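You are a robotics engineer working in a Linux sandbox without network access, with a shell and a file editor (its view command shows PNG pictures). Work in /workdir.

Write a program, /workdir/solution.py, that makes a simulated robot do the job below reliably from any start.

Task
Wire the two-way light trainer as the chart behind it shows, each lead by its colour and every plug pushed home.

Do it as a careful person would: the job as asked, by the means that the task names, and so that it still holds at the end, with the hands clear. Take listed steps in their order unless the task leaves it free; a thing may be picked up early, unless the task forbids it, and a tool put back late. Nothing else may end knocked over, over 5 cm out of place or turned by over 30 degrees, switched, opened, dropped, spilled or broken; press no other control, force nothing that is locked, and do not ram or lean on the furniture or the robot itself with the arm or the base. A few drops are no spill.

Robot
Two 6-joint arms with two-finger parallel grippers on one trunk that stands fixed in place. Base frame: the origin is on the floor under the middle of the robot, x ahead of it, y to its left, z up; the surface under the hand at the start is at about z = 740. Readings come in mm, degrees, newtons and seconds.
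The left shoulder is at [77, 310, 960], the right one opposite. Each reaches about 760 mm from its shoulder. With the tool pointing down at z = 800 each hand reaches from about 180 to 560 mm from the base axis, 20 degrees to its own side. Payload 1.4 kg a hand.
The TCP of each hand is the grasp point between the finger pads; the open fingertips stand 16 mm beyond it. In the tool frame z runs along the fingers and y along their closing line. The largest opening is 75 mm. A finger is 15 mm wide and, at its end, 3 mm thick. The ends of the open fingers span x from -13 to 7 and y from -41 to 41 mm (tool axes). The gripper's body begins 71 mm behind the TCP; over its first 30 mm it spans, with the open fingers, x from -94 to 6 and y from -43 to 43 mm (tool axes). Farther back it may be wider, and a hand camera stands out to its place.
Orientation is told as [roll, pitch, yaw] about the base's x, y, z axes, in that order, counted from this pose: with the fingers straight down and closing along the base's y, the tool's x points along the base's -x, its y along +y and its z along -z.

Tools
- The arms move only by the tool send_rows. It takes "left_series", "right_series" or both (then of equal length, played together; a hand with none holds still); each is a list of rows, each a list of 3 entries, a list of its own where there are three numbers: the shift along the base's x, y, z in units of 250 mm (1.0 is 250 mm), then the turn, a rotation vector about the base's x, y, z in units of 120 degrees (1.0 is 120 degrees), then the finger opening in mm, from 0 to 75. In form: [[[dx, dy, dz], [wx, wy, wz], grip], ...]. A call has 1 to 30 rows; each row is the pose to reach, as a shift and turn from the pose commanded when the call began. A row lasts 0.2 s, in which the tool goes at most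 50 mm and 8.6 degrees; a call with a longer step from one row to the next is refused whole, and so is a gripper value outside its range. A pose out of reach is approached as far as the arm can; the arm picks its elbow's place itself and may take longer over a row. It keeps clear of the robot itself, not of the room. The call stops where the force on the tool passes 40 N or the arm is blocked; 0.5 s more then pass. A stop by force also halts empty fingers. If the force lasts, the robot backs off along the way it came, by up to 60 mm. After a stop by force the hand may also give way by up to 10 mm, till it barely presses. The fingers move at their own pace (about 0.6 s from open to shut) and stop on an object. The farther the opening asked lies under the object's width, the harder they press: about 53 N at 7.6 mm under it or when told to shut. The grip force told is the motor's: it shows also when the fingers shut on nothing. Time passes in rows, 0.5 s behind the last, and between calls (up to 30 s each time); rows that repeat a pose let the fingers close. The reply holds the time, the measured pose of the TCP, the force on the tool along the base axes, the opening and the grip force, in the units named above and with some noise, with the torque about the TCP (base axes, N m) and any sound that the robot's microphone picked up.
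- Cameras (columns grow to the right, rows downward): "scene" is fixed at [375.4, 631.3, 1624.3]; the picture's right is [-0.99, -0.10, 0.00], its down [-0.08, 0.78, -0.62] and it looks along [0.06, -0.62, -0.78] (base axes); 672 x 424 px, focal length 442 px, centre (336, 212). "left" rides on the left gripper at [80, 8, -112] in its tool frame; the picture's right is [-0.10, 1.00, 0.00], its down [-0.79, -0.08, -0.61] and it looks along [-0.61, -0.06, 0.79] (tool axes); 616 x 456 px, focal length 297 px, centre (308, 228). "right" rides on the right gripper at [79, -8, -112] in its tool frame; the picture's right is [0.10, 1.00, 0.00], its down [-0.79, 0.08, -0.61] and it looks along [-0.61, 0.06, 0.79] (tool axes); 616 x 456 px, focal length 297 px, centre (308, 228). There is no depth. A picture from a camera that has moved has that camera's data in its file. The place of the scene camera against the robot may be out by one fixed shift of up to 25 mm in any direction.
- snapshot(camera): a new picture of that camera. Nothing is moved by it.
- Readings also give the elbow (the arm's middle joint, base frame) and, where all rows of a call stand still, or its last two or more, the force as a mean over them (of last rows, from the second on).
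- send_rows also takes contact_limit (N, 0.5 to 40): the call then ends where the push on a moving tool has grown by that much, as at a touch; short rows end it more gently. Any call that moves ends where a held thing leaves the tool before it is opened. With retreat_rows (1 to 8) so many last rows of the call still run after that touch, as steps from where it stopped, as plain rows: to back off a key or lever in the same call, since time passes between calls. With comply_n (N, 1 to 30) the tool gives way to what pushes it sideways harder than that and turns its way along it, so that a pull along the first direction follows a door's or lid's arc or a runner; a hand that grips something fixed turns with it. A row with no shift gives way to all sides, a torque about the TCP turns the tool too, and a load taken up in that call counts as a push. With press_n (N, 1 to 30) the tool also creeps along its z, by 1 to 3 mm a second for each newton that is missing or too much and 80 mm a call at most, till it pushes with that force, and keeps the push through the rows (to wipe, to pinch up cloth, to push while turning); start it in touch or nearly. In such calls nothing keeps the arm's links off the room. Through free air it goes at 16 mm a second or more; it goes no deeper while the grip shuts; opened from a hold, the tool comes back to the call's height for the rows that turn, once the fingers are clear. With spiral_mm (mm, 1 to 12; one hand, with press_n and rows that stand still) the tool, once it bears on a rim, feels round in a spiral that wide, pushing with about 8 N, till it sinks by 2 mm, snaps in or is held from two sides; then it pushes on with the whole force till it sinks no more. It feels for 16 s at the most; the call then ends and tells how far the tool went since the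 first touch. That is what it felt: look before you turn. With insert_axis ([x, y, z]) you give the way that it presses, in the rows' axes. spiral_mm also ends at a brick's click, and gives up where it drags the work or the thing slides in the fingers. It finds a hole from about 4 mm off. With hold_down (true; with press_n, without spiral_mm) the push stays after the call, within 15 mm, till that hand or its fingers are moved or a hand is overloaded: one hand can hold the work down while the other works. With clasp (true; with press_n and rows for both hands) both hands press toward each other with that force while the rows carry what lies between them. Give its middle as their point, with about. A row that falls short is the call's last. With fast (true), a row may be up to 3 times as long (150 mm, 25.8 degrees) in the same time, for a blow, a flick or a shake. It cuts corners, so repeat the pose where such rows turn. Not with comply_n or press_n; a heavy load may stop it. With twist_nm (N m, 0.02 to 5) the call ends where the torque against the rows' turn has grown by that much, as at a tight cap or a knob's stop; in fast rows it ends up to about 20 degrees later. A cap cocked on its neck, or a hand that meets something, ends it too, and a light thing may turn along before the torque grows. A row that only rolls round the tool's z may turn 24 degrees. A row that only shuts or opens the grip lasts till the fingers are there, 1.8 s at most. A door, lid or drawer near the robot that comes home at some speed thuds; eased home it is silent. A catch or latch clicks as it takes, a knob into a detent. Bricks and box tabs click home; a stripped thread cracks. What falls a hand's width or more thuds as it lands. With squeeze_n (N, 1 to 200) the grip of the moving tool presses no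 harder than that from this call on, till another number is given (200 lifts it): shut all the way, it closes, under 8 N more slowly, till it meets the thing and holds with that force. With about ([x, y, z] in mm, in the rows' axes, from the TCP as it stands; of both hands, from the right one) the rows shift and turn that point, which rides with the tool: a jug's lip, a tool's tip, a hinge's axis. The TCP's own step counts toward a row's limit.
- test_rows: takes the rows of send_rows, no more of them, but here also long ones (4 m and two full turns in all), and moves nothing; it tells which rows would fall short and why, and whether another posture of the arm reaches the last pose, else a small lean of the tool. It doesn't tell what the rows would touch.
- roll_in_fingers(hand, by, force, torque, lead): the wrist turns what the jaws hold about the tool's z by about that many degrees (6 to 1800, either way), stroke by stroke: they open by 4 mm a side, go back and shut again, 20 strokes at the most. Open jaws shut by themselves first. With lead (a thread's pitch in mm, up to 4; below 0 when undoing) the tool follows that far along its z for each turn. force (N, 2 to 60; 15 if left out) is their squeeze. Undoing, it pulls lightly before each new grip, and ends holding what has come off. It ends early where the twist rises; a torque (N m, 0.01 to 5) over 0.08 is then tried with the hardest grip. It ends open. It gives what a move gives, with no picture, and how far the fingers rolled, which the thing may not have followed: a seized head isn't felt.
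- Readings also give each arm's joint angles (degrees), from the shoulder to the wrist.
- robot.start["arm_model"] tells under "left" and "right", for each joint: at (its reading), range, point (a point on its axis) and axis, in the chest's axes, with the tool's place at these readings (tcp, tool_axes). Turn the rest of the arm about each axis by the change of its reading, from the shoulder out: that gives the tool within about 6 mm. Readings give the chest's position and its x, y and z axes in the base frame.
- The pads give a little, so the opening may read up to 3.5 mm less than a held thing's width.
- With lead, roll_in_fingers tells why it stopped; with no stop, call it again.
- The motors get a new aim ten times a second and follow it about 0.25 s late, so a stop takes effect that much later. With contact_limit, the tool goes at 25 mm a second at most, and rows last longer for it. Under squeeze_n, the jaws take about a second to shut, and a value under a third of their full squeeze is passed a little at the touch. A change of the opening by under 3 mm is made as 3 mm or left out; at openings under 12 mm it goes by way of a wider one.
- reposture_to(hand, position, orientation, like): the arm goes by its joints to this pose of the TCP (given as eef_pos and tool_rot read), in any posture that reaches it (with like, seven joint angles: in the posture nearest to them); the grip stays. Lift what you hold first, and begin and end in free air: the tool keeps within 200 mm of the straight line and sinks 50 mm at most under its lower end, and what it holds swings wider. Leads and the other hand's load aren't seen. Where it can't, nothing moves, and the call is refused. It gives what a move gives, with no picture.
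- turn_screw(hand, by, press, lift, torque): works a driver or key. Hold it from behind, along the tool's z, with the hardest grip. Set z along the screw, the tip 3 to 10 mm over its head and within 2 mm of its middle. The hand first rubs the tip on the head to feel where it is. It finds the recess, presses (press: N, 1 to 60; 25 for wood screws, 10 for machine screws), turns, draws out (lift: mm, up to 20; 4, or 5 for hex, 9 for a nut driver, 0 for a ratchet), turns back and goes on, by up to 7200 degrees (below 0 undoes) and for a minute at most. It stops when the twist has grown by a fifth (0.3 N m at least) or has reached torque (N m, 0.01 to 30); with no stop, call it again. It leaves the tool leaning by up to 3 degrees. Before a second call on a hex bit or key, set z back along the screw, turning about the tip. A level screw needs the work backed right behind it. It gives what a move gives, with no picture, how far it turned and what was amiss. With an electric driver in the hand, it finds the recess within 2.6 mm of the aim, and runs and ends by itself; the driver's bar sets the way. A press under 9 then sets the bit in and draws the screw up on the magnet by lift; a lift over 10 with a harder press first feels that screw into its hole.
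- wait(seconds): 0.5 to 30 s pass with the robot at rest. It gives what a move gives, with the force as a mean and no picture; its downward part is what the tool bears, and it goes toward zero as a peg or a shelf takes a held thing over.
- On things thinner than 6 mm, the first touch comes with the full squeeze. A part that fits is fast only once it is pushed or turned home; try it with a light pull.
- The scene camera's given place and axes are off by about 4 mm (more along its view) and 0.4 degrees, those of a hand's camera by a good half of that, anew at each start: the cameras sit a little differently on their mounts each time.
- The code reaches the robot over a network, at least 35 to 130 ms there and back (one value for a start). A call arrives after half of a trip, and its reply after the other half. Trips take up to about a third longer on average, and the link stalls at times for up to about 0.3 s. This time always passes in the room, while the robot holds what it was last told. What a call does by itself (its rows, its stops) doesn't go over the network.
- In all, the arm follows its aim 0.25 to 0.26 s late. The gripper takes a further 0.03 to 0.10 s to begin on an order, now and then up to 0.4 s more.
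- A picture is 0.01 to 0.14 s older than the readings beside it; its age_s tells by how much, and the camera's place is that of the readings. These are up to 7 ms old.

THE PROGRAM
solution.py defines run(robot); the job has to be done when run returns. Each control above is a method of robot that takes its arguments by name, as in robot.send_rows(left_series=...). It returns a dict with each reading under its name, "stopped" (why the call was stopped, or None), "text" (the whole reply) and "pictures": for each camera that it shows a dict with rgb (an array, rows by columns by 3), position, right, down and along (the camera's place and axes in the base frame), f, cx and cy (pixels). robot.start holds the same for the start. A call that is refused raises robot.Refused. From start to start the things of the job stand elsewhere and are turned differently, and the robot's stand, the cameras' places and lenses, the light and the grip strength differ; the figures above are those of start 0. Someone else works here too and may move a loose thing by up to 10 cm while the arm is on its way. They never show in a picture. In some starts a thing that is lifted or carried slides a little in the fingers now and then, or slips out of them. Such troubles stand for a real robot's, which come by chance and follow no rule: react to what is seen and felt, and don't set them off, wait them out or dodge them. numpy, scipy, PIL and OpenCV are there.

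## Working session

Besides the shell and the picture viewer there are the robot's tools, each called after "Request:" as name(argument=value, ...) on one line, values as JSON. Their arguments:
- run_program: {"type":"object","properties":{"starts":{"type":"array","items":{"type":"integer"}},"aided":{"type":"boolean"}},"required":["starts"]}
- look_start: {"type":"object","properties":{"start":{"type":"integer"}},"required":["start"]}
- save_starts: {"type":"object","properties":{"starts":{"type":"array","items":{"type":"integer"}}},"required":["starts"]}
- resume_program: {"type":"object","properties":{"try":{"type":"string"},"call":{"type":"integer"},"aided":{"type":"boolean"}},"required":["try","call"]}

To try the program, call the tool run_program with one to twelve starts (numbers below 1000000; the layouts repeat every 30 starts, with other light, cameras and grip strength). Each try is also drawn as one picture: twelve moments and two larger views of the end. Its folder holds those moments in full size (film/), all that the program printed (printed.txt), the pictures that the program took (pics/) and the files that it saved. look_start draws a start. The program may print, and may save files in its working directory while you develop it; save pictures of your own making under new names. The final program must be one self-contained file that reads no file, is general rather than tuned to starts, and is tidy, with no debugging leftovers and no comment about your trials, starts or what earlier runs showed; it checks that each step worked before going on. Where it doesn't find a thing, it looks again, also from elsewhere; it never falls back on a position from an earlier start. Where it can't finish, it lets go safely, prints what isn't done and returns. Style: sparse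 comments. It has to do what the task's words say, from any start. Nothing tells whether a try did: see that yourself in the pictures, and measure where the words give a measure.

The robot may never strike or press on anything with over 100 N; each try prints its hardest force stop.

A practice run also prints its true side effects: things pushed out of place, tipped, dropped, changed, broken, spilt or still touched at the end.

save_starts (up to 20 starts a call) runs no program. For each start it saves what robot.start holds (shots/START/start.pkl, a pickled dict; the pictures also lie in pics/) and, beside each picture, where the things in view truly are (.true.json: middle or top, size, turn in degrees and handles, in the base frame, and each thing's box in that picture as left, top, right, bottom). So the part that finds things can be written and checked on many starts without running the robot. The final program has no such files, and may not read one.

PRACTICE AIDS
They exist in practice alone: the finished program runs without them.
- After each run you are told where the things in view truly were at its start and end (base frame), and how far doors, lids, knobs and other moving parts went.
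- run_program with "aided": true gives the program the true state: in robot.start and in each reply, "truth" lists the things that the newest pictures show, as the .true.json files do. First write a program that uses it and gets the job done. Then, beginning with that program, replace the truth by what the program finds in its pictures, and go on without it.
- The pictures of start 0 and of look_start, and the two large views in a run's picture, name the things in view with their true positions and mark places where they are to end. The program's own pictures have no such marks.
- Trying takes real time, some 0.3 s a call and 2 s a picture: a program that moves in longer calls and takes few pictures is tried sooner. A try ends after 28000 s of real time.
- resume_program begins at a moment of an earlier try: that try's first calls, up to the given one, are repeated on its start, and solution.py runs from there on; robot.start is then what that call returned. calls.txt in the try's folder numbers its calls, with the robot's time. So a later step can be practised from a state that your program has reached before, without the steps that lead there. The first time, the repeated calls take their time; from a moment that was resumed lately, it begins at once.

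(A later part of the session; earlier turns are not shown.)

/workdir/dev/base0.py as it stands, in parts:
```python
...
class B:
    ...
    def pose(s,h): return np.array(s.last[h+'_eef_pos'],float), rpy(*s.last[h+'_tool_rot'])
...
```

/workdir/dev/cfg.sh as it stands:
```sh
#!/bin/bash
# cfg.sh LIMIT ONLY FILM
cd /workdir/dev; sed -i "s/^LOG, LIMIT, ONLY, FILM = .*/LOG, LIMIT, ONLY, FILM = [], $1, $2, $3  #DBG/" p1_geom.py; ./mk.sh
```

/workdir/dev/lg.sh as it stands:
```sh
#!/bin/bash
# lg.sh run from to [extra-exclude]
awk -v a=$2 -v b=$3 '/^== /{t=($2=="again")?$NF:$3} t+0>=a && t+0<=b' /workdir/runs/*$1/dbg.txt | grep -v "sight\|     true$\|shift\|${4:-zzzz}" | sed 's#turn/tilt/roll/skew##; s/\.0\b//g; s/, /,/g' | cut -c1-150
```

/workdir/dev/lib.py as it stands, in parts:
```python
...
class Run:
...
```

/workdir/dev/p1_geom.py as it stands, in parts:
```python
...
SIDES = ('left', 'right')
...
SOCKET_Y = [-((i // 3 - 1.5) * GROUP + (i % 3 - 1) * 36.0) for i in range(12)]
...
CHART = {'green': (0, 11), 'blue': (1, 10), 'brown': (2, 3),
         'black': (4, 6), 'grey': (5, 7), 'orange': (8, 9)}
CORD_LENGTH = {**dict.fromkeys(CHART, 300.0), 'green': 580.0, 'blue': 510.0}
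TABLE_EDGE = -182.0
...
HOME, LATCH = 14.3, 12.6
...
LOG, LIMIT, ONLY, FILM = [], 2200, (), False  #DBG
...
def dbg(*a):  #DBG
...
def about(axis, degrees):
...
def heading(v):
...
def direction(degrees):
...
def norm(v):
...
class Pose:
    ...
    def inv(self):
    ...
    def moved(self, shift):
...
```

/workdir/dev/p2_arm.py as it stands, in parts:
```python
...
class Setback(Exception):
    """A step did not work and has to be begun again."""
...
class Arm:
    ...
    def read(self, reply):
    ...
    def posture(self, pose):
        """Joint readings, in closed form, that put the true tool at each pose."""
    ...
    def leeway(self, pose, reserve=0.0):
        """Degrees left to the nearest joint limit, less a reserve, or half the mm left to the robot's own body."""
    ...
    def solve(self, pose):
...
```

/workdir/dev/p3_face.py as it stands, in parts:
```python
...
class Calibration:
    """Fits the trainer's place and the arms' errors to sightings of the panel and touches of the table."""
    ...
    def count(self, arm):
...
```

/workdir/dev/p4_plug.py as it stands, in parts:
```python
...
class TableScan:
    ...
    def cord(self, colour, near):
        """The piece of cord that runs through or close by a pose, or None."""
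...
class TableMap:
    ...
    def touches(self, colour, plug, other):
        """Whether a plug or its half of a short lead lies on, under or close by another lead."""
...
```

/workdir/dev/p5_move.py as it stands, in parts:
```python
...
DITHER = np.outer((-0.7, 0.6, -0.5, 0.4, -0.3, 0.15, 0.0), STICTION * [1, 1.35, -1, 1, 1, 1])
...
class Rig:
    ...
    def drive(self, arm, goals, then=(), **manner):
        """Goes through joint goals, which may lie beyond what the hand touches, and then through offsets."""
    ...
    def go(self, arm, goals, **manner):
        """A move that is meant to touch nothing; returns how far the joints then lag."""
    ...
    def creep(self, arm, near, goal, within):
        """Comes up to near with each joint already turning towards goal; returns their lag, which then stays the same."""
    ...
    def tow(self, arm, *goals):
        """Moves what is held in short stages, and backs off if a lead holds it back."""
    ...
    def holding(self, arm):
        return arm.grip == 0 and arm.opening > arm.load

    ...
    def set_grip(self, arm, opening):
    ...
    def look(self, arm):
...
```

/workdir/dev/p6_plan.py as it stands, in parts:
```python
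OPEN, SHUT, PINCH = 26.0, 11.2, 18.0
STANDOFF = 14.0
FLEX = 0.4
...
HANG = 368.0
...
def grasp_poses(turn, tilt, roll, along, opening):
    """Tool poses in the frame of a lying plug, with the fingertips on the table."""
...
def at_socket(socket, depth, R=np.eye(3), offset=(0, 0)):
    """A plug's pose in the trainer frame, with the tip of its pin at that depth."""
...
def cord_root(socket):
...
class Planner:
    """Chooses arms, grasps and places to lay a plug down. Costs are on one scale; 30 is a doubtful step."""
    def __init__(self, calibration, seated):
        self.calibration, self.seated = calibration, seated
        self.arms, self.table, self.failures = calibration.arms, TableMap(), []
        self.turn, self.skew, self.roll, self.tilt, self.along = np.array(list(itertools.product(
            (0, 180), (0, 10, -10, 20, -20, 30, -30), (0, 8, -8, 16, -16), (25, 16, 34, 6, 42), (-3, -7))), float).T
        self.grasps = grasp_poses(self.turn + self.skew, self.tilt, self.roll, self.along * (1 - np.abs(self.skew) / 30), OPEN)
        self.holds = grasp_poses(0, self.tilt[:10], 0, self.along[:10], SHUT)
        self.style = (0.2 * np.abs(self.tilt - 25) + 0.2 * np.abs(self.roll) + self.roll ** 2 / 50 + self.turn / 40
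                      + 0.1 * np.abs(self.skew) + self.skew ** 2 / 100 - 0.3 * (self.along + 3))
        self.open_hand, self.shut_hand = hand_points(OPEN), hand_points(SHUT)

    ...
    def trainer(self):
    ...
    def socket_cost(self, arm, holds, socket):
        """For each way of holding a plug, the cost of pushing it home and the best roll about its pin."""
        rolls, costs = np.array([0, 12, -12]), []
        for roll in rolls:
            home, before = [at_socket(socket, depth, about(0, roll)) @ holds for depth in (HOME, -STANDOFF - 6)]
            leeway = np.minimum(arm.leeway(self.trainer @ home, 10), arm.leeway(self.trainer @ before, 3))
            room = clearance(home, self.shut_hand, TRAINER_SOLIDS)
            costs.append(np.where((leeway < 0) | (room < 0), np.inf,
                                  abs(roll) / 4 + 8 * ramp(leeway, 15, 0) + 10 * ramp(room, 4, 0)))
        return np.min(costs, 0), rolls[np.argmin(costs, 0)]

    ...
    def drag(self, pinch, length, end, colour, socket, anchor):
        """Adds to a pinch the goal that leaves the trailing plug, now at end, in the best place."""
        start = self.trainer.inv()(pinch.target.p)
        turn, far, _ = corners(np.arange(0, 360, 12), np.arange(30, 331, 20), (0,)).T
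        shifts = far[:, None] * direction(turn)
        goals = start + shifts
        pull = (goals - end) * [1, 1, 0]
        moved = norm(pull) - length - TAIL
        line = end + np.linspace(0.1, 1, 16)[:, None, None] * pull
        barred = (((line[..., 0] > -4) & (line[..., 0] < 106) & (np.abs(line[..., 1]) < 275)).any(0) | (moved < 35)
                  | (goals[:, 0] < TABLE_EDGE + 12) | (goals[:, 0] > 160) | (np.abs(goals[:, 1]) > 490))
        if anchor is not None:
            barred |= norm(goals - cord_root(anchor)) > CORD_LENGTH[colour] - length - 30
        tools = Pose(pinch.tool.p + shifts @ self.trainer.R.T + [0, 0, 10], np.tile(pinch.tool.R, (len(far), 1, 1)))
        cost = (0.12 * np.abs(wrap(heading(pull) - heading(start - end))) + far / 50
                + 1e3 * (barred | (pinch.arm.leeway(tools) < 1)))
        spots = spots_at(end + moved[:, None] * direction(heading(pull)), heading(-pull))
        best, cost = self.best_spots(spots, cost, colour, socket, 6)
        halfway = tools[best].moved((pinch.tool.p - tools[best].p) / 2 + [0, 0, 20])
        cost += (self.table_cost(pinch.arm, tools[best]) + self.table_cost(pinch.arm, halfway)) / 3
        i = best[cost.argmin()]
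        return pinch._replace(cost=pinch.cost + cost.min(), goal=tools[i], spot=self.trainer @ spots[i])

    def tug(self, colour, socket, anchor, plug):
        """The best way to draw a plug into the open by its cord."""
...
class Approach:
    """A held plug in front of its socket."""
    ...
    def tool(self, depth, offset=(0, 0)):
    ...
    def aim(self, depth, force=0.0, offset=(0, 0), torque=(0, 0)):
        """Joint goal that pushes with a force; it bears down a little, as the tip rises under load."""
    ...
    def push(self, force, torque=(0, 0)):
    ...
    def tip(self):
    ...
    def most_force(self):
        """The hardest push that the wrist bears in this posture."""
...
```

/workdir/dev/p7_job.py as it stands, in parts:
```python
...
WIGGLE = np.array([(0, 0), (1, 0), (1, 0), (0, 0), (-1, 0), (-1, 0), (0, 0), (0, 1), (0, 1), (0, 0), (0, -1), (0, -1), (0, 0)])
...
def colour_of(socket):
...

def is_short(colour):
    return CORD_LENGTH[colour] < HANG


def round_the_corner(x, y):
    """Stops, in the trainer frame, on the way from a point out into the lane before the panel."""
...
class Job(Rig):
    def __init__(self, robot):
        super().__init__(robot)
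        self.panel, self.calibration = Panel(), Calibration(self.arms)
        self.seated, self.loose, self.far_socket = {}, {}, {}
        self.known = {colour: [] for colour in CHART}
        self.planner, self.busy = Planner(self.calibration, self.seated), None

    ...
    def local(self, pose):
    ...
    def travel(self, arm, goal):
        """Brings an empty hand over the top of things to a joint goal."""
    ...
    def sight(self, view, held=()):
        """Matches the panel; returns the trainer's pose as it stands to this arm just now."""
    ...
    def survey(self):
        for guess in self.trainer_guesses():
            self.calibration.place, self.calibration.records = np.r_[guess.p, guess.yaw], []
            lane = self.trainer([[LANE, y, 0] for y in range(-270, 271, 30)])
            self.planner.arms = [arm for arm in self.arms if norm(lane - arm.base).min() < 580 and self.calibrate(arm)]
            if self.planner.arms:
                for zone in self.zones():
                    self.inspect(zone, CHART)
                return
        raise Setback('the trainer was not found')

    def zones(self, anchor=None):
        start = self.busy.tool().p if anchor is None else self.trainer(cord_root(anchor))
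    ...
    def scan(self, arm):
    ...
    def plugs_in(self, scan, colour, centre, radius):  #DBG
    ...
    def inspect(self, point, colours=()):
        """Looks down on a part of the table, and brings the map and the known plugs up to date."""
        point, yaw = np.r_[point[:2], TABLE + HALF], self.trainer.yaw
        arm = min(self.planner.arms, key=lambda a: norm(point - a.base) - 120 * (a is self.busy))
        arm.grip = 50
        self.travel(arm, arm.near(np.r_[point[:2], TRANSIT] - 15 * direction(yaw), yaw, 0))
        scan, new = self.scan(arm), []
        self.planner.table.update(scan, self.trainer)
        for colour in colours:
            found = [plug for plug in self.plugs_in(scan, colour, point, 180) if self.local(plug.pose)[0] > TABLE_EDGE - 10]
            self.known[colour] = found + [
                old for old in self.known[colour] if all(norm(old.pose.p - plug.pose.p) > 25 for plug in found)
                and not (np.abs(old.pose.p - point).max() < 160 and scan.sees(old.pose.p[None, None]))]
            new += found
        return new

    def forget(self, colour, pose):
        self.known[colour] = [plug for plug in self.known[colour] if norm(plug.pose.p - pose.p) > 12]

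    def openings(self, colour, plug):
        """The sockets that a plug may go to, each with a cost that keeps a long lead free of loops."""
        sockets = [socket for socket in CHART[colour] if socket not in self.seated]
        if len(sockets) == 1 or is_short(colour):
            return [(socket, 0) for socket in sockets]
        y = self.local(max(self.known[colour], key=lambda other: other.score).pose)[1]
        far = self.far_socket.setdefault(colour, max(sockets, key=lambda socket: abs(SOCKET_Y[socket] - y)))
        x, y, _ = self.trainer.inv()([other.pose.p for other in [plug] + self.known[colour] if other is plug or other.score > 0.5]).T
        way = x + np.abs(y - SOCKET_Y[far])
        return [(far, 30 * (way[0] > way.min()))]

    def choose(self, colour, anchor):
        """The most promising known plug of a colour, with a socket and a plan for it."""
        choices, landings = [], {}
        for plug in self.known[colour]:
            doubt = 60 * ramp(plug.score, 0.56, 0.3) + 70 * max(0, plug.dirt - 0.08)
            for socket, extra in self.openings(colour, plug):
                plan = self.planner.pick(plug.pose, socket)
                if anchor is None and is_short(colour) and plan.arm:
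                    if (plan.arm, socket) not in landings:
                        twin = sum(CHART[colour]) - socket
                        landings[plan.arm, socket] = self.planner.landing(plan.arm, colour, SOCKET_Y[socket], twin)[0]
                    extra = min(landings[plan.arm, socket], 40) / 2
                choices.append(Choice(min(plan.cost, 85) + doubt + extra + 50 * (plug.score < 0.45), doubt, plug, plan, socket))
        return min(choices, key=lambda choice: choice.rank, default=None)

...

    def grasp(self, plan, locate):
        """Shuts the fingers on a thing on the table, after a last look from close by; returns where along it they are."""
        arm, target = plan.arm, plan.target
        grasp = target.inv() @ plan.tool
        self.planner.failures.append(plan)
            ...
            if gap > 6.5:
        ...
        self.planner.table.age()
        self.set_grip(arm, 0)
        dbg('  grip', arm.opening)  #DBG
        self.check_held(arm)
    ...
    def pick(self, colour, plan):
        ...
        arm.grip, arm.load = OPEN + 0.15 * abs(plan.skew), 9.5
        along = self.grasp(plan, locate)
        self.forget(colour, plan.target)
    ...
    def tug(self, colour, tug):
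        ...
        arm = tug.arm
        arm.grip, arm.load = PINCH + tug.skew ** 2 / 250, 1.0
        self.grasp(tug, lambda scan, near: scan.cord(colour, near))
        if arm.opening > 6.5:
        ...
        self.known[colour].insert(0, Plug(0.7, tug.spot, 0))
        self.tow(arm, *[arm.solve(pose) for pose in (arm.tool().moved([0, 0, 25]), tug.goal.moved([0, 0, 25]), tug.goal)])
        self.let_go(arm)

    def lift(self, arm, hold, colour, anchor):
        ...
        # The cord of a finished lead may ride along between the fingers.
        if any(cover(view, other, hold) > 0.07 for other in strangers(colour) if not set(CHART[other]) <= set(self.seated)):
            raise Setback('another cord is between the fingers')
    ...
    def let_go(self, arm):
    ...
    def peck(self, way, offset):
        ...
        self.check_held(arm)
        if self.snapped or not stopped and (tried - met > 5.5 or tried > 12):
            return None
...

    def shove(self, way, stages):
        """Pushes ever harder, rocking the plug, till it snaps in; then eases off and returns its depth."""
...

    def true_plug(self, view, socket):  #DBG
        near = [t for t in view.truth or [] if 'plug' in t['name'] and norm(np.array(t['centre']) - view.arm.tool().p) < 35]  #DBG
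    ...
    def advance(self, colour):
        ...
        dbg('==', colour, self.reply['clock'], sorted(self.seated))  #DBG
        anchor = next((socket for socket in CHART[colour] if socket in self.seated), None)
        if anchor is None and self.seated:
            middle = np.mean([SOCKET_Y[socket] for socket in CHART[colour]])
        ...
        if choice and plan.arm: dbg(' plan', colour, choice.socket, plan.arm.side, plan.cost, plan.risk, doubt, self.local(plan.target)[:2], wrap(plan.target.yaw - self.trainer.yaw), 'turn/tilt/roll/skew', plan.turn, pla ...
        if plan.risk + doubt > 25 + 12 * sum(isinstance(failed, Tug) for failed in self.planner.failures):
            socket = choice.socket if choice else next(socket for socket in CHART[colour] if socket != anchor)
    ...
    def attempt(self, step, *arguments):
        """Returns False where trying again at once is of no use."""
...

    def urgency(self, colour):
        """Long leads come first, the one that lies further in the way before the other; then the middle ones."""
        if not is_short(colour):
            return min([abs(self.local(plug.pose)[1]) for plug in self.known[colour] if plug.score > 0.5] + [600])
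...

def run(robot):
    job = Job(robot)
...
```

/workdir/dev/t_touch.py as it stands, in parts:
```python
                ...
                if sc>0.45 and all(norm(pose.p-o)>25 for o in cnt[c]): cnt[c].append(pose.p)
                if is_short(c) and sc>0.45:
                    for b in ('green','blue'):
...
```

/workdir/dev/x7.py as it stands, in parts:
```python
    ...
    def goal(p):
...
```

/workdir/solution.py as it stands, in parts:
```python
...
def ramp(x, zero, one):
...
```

View /workdir/dev/t.png

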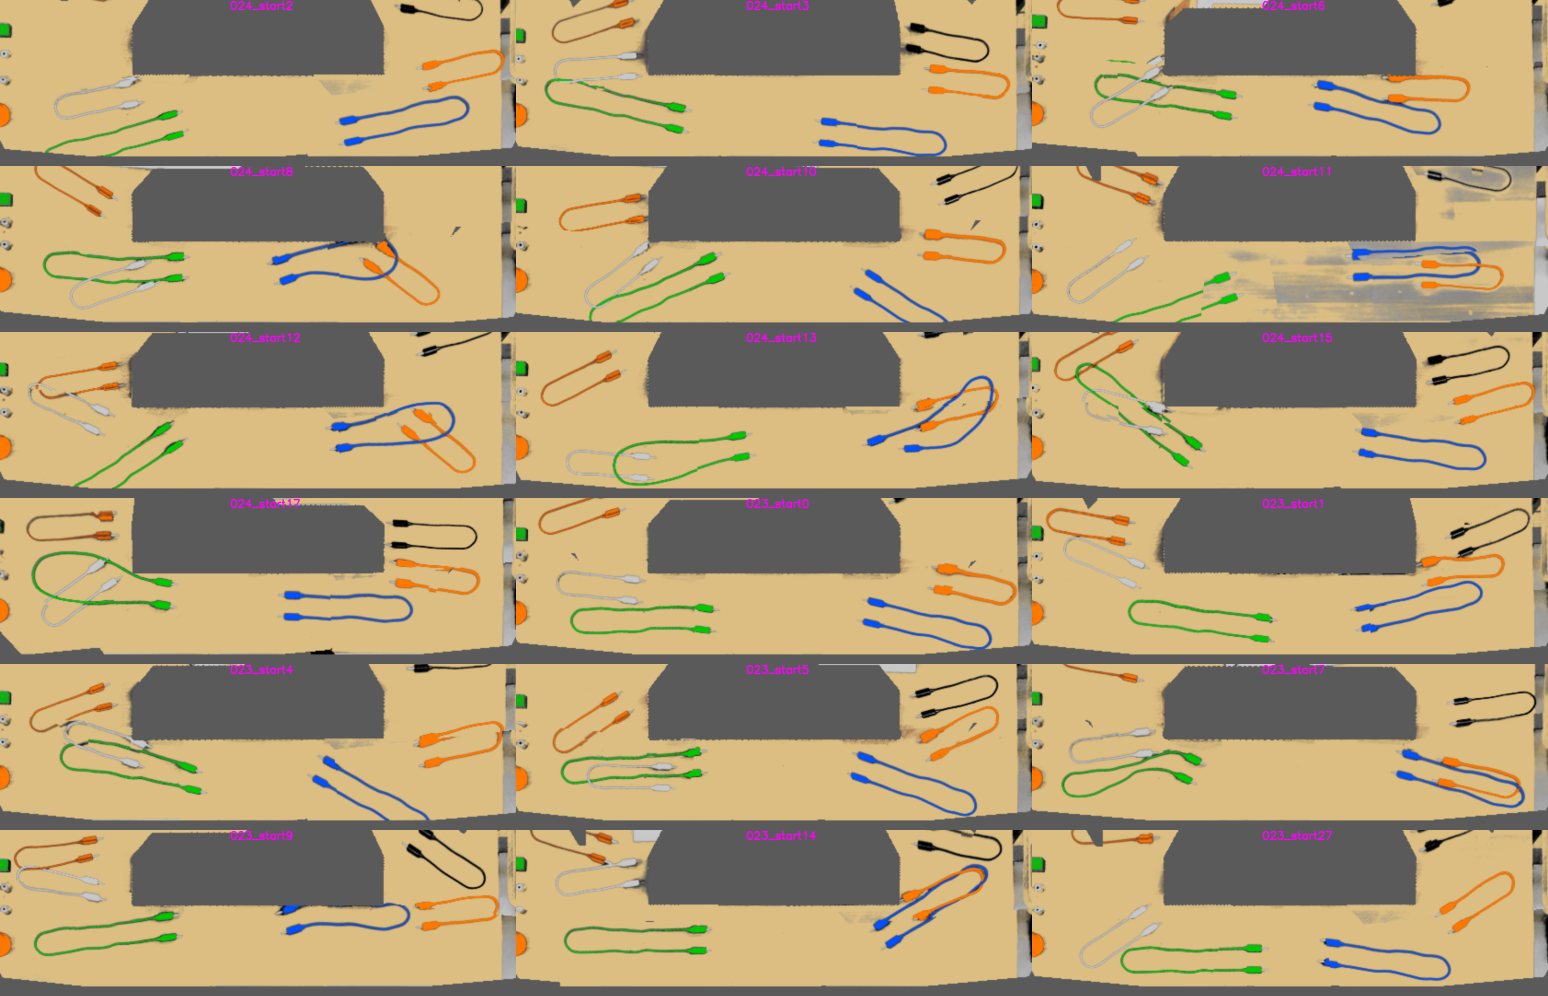

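```bash
cd /workdir/dev && python3 - <<'E'
def sub(f,*pairs):
    s=open(f).read()
    for a,b in pairs:
        assert s.count(a)==1,(f,a,s.count(a))
        s=s.replace(a,b)
    open(f,'w').write(s)
def between(f,a,b,new):
    s=open(f).read(); i=s.index(a); j=s.index(b,i); open(f,'w').write(s[:i]+new+s[j:])
open('ed.py','w').write('''def sub(f,*pairs):
    s=open(f).read()
    for a,b in pairs:
        assert s.count(a)==1,(f,a,s.count(a))
        s=s.replace(a,b)
    open(f,'w').write(s)
def between(f,a,b,new):
    s=open(f).read(); i=s.index(a); j=s.index(b,i); open(f,'w').write(s[:i]+new+s[j:])
''')
J='p7_job.py'
sub(J,("self.seated, self.loose, self.far_socket = {}, {}, {}","self.seated, self.loose, self.far_socket, self.crossings = {}, {}, {}, set()"),
("""                    self.inspect(zone, CHART)
                return
""","""                    self.inspect(zone, CHART)
                self.crossings = {(short, long) for short in SHORT for long in LONG for plug in self.plugs(short, 0.35)
                                  if self.planner.table.touches(short, plug, long)}
                return
"""),
("""            found = [plug for plug in self.plugs_in(scan, colour, point, 180) if self.local(plug.pose)[0] > TABLE_EDGE - 10]
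""","""            found = [plug for plug in self.plugs_in(scan, colour, point, 180) if self.plausible(colour, plug.pose)]
"""),
("""    def forget(self, colour, pose):""","""    def anchor(self, colour):
        return next((socket for socket in CHART[colour] if socket in self.seated), None)

    def wired(self, colour):
        return set(CHART[colour]) <= set(self.seated)

    def plausible(self, colour, pose):
        place, anchor = self.local(pose), self.anchor(colour)
        return (place[0] > TABLE_EDGE - 10 and abs(place[1]) < 520
                and (anchor is None or norm(place - cord_root(anchor)) < CORD_LENGTH[colour] + 50))

    def plugs(self, colour, score=0.5):
        return [self.trainer.inv() @ plug.pose for plug in self.known[colour] if plug.score > score]

    def forget(self, colour, pose):"""),
("if not set(CHART[other]) <= set(self.seated)):","if not self.wired(other)):"),
("        anchor = next((socket for socket in CHART[colour] if socket in self.seated), None)\n        if anchor is None and self.seated:","        anchor = self.anchor(colour)\n        if anchor is None and colour in SHORT and self.seated:"),
("if plan.risk + doubt > 25 + 12","if plan.risk + doubt > 32 + 12"),
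("if self.snapped or not stopped and (tried - met > 5.5 or tried > 12):","if self.snapped or not stopped and tried - met > 5.4:"),
("""def is_short(colour):
    return CORD_LENGTH[colour] < HANG


""",""),
("        self.set_grip(arm, 0)\n        dbg('  grip'","        self.set_grip(arm, squeeze)\n        dbg('  grip'"),
("def grasp(self, plan, locate):","def grasp(self, plan, locate, shut):"),
("self.set_grip(arm, squeeze)","self.set_grip(arm, shut)"),
("along = self.grasp(plan, locate)","along = self.grasp(plan, locate, 0)"),
("PINCH + tug.skew ** 2 / 250, 1.0\n        self.grasp(tug, lambda scan, near: scan.cord(colour, near))","PINCH + tug.skew ** 2 / 250, 1.6\n        self.grasp(tug, lambda scan, near: scan.cord(colour, near), 1)"),
("""        self.tow(arm, *[arm.solve(pose) for pose in (arm.tool().moved([0, 0, 25]), tug.goal.moved([0, 0, 25]), tug.goal)])
""","""        slackened = tug.goal.moved(10 * direction(heading(tug.target.p - tug.goal.p)))
        self.tow(arm, *[arm.solve(pose) for pose in (arm.tool().moved([0, 0, 25]), tug.goal.moved([0, 0, 25]), slackened)])
"""),
)
s=open(J).read().replace('not is_short(colour)','colour in LONG').replace('is_short(colour)','colour in SHORT'); open(J,'w').write(s)
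between(J,"    def openings(self","    def choose(self",'''    def openings(self, colour, plug):
        """The sockets that a plug may go to, with costs. A long lead gets no loop if its inner plug takes the near one."""
        sockets = [socket for socket in CHART[colour] if socket not in self.seated]
        if len(sockets) == 1 or colour in SHORT:
            return [(socket, 0) for socket in sockets]
        pin = self.trainer.R.T @ max(self.known[colour], key=lambda other: other.score).pose.R[:, 0]
        far = self.far_socket.setdefault(colour, max(sockets, key=lambda socket: SOCKET_Y[socket] * pin[1]))
        x, y, _ = np.transpose([self.local(plug.pose)] + [other.p for other in self.plugs(colour)])
        way = x + 0.3 * np.abs(y - SOCKET_Y[far])
        return [(far, 12)] if way[0] < way.max() - 5 else [(sum(sockets) - far, 0)]

''')
between(J,"    def shove(self","    def true_plug(",'''    def shove(self, way):
        """Pushes ever harder, rocking the plug, till it snaps in; then eases off and returns its depth."""
        arm, most = way.arm, way.most_force()

        def rock(force, torque):
            stopped = self.drive(arm, [way.push(min(force, most), torque * way) for way in WIGGLE], step=25)
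            dbg('   push', min(force, most), way.tip(), 'F', arm.force @ way.frame.R, torque, self.snapped)  #DBG
            return stopped

        stopped, force = None, 17
        for force, torque in () if self.snapped else ((17, 0.3), (22, 0.5), (27, 0.5)):
            stopped = rock(force, torque)
            if stopped or self.snapped or force > most:
                break
        snapped = self.snapped
        if snapped and not stopped:
            rock(max(force + 2, 24), 0.4)
        depth = 2.5 + (HOME if snapped else min(way.tip()[0] - FLEX * norm(arm.force), HOME))
        self.drive(arm, [way.aim(depth + 2, min(5, norm(arm.force))), way.aim(depth)], DITHER, step=25)
        dbg('   eased', way.tip(), 'F', arm.force @ way.frame.R)  #DBG
        return self.shove(way) if self.snapped and not snapped else way.tip()[0]

    def press(self, way):
        """Pushes a started plug home and lets go of it; one that does not snap in is noted as loose."""
        arm, depth = way.arm, self.shove(way)
        if not self.snapped and depth < 7:
            self.drive(arm, [way.aim(-5), way.aim(-STANDOFF - 4)], step=15)
            raise Setback('the plug has not gone in')
        self.seated[way.socket] = colour_of(way.socket)
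        if not self.snapped:
            self.loose[way.socket] = np.clip(depth - 2, 9, LATCH)
        self.let_go(arm)

    def press_again(self, socket):
        """Takes hold of a plug that is not yet home, with the hand leaning as far as it can for a harder push."""
        tilts = np.array([46, 38, 30, 22, 14, 6])
        holds = grasp_poses(0, tilts, 0, 0 * tilts - 2, SHUT).moved([0, 0, -1.5])
        options = [(cost - tilts[i], arm, holds[i], roll) for arm in self.planner.arms
                   for i, (cost, roll) in enumerate(zip(*self.planner.socket_cost(arm, holds, socket)))]
        cost, arm, hold, roll = min(options, key=lambda option: option[0])
        if not np.isfinite(cost):
            raise Setback('no arm reaches the socket')
        way, depth = Approach(arm, self.trainer, hold, socket, roll), self.loose[socket]
        dbg('== again', socket, arm.side, cost, depth, way.most_force(), self.reply['clock'])  #DBG
        arm.grip, arm.load = OPEN, 9.5
        self.travel(arm, way.aim(depth, offset=(0, 30)))
        way.frame = self.sight(self.look(arm)) or self.trainer
        goals = [way.aim(depth, offset=(0, height)) for height in (22, 16, 10, 5, 0)]
        self.go(arm, goals[1:] + self.creep(arm, goals[0], goals[-1], 2.5))
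        self.set_grip(arm, 0)
        self.look(arm)  #DBG
        del self.loose[socket]
        if not self.holding(arm):
            del self.seated[socket]
            raise Setback('the plug has left its socket')
        self.snapped = False
        self.shove(way)
        self.let_go(arm)

''')
sub(J,("[way.push(min(force, most), torque * way) for way in WIGGLE]","[way.push(min(force, most), twist) for twist in torque * WIGGLE]"))
between(J,"    def urgency(self","def run(robot)",'''    def in_the_way(self, short):
        """Whether a long lead would drag a short one along, and the short one can be wired without covering any."""
        ahead = [(SOCKET_Y[socket] - plug.p[1]) * np.sign(plug.R[1, 0])
                 for socket in CHART[short] for long in LONG if not self.wired(long) for plug in self.plugs(long)]
        return any((short, long) in self.crossings and not self.wired(long) for long in LONG) and min(ahead, default=99) > 15

    def urgency(self, colour):
        """Long leads come early, their near plugs first, as they would cover the others; the middle ones follow."""
        begun = self.anchor(colour) is not None
        if colour in SHORT:
            rank = 0 if begun else 1 if self.in_the_way(colour) else 5
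            return rank, abs(sum(SOCKET_Y[socket] for socket in CHART[colour]))
        x, y, _ = np.transpose([plug.p for plug in self.plugs(colour)] or [(0, 600, 0)])
        crossed = any((short, colour) in self.crossings and not self.wired(short) for short in SHORT)
        return 2 if not begun and x.max() < -32 else 3 + crossed, np.abs(y).min()

    def missing(self):
        return [socket for socket in range(12) if socket not in self.seated or socket in self.loose]

    def firm_up(self):
        for socket in list(self.loose):
            self.attempt(self.press_again, socket)

    def connect(self):
        tries, colour = dict.fromkeys(CHART, 9), None
        while waiting := [colour for colour in CHART if tries[colour] and not self.wired(colour)]:
            colour, last = min(waiting, key=self.urgency), colour
            if ONLY and all(map(self.wired, ONLY)): return  #DBG
            self.colour = colour  #DBG
            if colour != last:
                self.planner.failures.clear()
            tries[colour] = tries[colour] - 1 if self.attempt(self.advance, colour) else 0
            self.firm_up()

    def wire(self):
        self.survey()
        dbg('crossings', *self.crossings)  #DBG
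        for _ in range(5):
            self.firm_up()
            self.connect()
            if ONLY: return  #DBG
            for first in range(0, 12, 3):
                self.attempt(self.review, range(first, first + 3))
            if not self.missing():
                return


''')
sub('p1_geom.py',("CORD_LENGTH = {**dict.fromkeys(CHART, 300.0), 'green': 580.0, 'blue': 510.0}","LONG, SHORT = ('green', 'blue'), ('brown', 'black', 'grey', 'orange')\nCORD_LENGTH = {'green': 580.0, 'blue': 510.0, **dict.fromkeys(SHORT, 300.0)}"))
sub('p5_move.py',("return arm.grip == 0 and arm.opening > arm.load","return arm.grip < 2 and arm.opening > arm.load"))
sub('p6_plan.py',("(0.2 * np.abs(self.tilt - 25) + 0.2 * np.abs(self.roll) + self.roll ** 2 / 50 + self.turn / 40\n","(0.2 * np.abs(self.tilt - 32) + 0.2 * np.abs(self.roll) + self.roll ** 2 / 50 + self.turn / 40\n                      + 2 * np.maximum(0, self.tilt + np.abs(self.roll) / 2 - 41)\n"),
("(goals[:, 0] < TABLE_EDGE + 12)","(goals[:, 0] < TABLE_EDGE + 30)"))
E
grep -n "is_short\|take_seated" *.py | grep -v "^t_" ; cat t_17.py | head -30
```

```text
from t_map2 import *
r=Run('023_start17'); im,m,v=mapim(r,80)
e=r.snaps[80]
arms=[r.arms[s] for s in SIDES]; arms[1].errors=e['errors']
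cal=Calibration(arms); cal.place=e['place']; pl=Planner(cal,e['seated']); pl.arms=arms[1:]; pl.table=m
T=cal.trainer
for x,y in((66,327),(112,329)):
    plug=T@spots_at(np.array([x,y,0.]),-87)
    t0=time.time(); p=pl.pick(plug,3); t1=time.time(); t=pl.tug('brown',3,None,plug); t2=time.time()
    print(p.cost,p.turn,p.tilt,p.roll,p.skew,round(t1-t0,1),'tug',t.cost,*([T.inv()(t.target.p),t.skew,hand_angles(t.tool.R),T.inv()(t.goal.p),T.inv()(t.spot.p)] if t.arm else []),round(t2-t1,1))
im,m,v=mapim(r,76); 
cv2.imwrite('t.png',np.vstack([im[-330:],mapim(r,80)[0][-330:]]))
r=Run('023_start2'); im,m,v=mapim(r,66,'black'); print(m.trace('black',cord_root(6),180,300)[::6].round().tolist())
im,m,v=mapim(r,46); e=r.snaps[46]; arms=[r.arms[s] for s in SIDES]; arms[1].errors=e['errors']
cal=Calibration(arms); cal.place=e['place']; pl=Planner(cal,e['seated']); pl.table=m
for s in (4,6):
    c,a,b=pl.landing(arms[1],'black',SOCKET_Y[s],10-s); print(s,c,cal.trainer.inv()(a.p),cal.trainer.inv()(b.p))
r=Run('023_start17'); im,m,v=mapim(r,76); e=r.snaps[76]; arms=[r.arms[s] for s in SIDES]; arms[1].errors=e['errors']
cal=Calibration(arms); cal.place=e['place']; pl=Planner(cal,e['seated']); pl.arms=arms[1:]; pl.table=m; T=cal.trainer
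print(m.lumps('grey')); t0=time.time(); t=pl.tug('grey',5,None,None)
print('tug',t.cost,*([T.inv()(t.target.p),t.skew,hand_angles(t.tool.R),T.inv()(t.goal.p),T.inv()(t.spot.p)] if t.arm else []),round(time.time()-t0,1))
```

```bash
cd /workdir/dev && python3 - <<'E'
from ed import *
sub('p7_job.py',("""        tries, colour = dict.fromkeys(CHART, 9), None
""","""        self.planner.failures.clear()
        tries = dict.fromkeys(CHART, 9)
"""),("colour, last = min(waiting, key=self.urgency), colour","colour = min(waiting, key=self.urgency)"),
("""            if colour != last:
                self.planner.failures.clear()
""",""))
E
sed -i 's/is_short(c)/c in SHORT/' t_touch.py; python3 - <<'E'
from lib import *
r=Run('024_start17'); e=r.snaps[max(r.snaps)]
arms=[r.arms[s] for s in SIDES]; a=arms[1]; a.errors=e['errors']
cal=Calibration(arms); cal.place=e['place']; pl=Planner(cal,e['seated']); T=cal.trainer
print(cal.place, a.base, a.low, a.high)
for s in (8,9,10,11):
  for tilt in (46,30,14,0):
    for roll in (0,25,-25):
        h=grasp_poses(0,np.array([tilt]),0,np.array([-2.]),SHUT)[0]
        p=T@at_socket(s,HOME,about(0,roll))@h
        way=Approach(a,T,h,s,roll)
        try: mf=round(way.most_force())
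        except Exception: mf=None
        if s in(10,) or (roll==0 and tilt in (46,14)): print(s,tilt,roll,p.p.round(),a.posture(p).round(),round(float(a.leeway(p)),1),mf)
E
./lg.sh 024_start17 135 140 "scan" | cut -c1-130
```

```text
[ 382.  -413.6  780.6  -44.8] [  60.2 -300.1  919.2] [-110.  -25.   24.  -86.   30. -116.] [110. 110. 160.  86. 150. 116.]
8 46 0 [ 292. -464.  792.] [-31.   5. 165. -38. 101.  11.] -5.5 None
8 14 0 [ 298. -469.  792.] [-36.  17. 132.  16.  93.  10.] 12.7 22
9 46 0 [ 254. -502.  792.] [-47.   4. 167. -39.  90.  -0.] -16.9 None
9 14 0 [ 260. -508.  792.] [-46.  16. 133.  16.  91.  -0.] 4.6 22
10 46 0 [ 228. -527.  792.] [-57.   5. 166. -38.  82.  -8.] -5.7 None
10 46 25 [ 225. -531.  790.] [-75.  13. 159. -31.  53.  -5.] 0.2 30
10 46 -25 [ 232. -524.  790.] [-38.  12. 167. -48. 114. -12.] -9.1 None
10 30 0 [ 231. -530.  792.] [-55.   7. 149.  -7.  86.  -8.] 1.0 25
10 30 25 [ 228. -534.  791.] [-71.  16. 142.   1.  58. -12.] 11.0 28
10 30 -25 [ 235. -527.  791.] [-37.  11. 151. -13. 117.  -5.] -9.6 26
10 14 0 [ 234. -533.  792.] [-53.  17. 132.  16.  89.  -7.] 9.7 22
10 14 25 [ 231. -537.  791.] [-67.  25. 124.  25.  63. -17.] 24.5 25
10 14 -25 [ 238. -530.  791.] [-38.  20. 133.  14. 117.   2.] 1.6 24
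10 0 0 [ 237. -536.  791.] [-52.  28. 116.  35.  91.  -6.] 19.8 22
10 0 25 [ 234. -539.  790.] [-64.  35. 108.  43.  68. -20.] 37.6 24
10 0 -25 [ 240. -533.  790.] [-39.  31. 116.  34. 116.   7.] 11.3 23
11 46 0 [ 203. -553.  792.] [-67.   7. 163. -35.  75. -15.] -2.9 None
11 14 0 [ 209. -559.  792.] [-60.  18. 130.  17.  87. -14.] 22.5 23
== blue 136.9 [1]
 plan blue 10 right 14.3 5.1 0 [-62,-143.6] -61.1  0 16 0 -10 True
    crept 2 [0.6,0.5,-0.3]
  touch [-0.2,-0.1,0.3] gap 0.2 F [-2.9,2.8,15.3]
  grip 11.2
  lifted 22 11.2 stray [0,0]
   hold [-0,-0,0.7] 115
   hold [-0.1,0,0.3] 115
  seen [-14.6,-3.8,-0.3] [([-32,-0.3,-0.8],0,91)]
    crept 2 [0,0,0.7]
   met (0,0) [7.1,-0.7,-1.3] F [-3,0.2,-0.2]
   tried [15,0.2,-0.7] F [-13.1,-0.9,0.8]
   push 17 [16.4,1.3,0] F [-17,-0.7,3.1] [0.3,0.3] False
   push 20 [17.2,1.2,0.3] F [-19.6,0.1,4.6] [0.8,0] False
   push 20 [17,1.3,0.6] F [-20,-1,-2.8] [0,0.7] False
   eased [11,-2.2,-1] F [2,-0.6,-1.9]
   regrip
   push 17 [16.3,1.2,0.2] F [-18.4,-0.5,3.6] [0.3,0.3] False
   push 22 [17.5,1.6,0.8] F [-22.3,0.6,1.6] [0.5,0.5] False
  !! 191.3 stopped in row 8 (right hand): the arm was blocked (hand on something outside); the comman None
   push 22.5 [9.3,-1.1,-1] F [0.8,0.4,-0.2] [0.5,0.5] False
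   eased [11,-1.3,-1.1] F [-1.6,0.2,2.7]
  SETBACK no arm reaches the socket
```

```bash
cd /workdir/dev && python3 - <<'E'
from ed import *
sub('p6_plan.py',("rolls, costs = np.array([0, 12, -12]), []","rolls, costs = np.array([0, 12, -12, 24, -24]), []"),
("abs(roll) / 4 + 8 * ramp(leeway, 15, 0)","abs(roll) / 6 + roll ** 2 / 144 + 8 * ramp(leeway, 15, 0)"))
E
./cfg.sh 2200 "()" False; python3 -m pyflakes ../solution.py 2>/dev/null | head
```

```text
1867 ../solution.py
```

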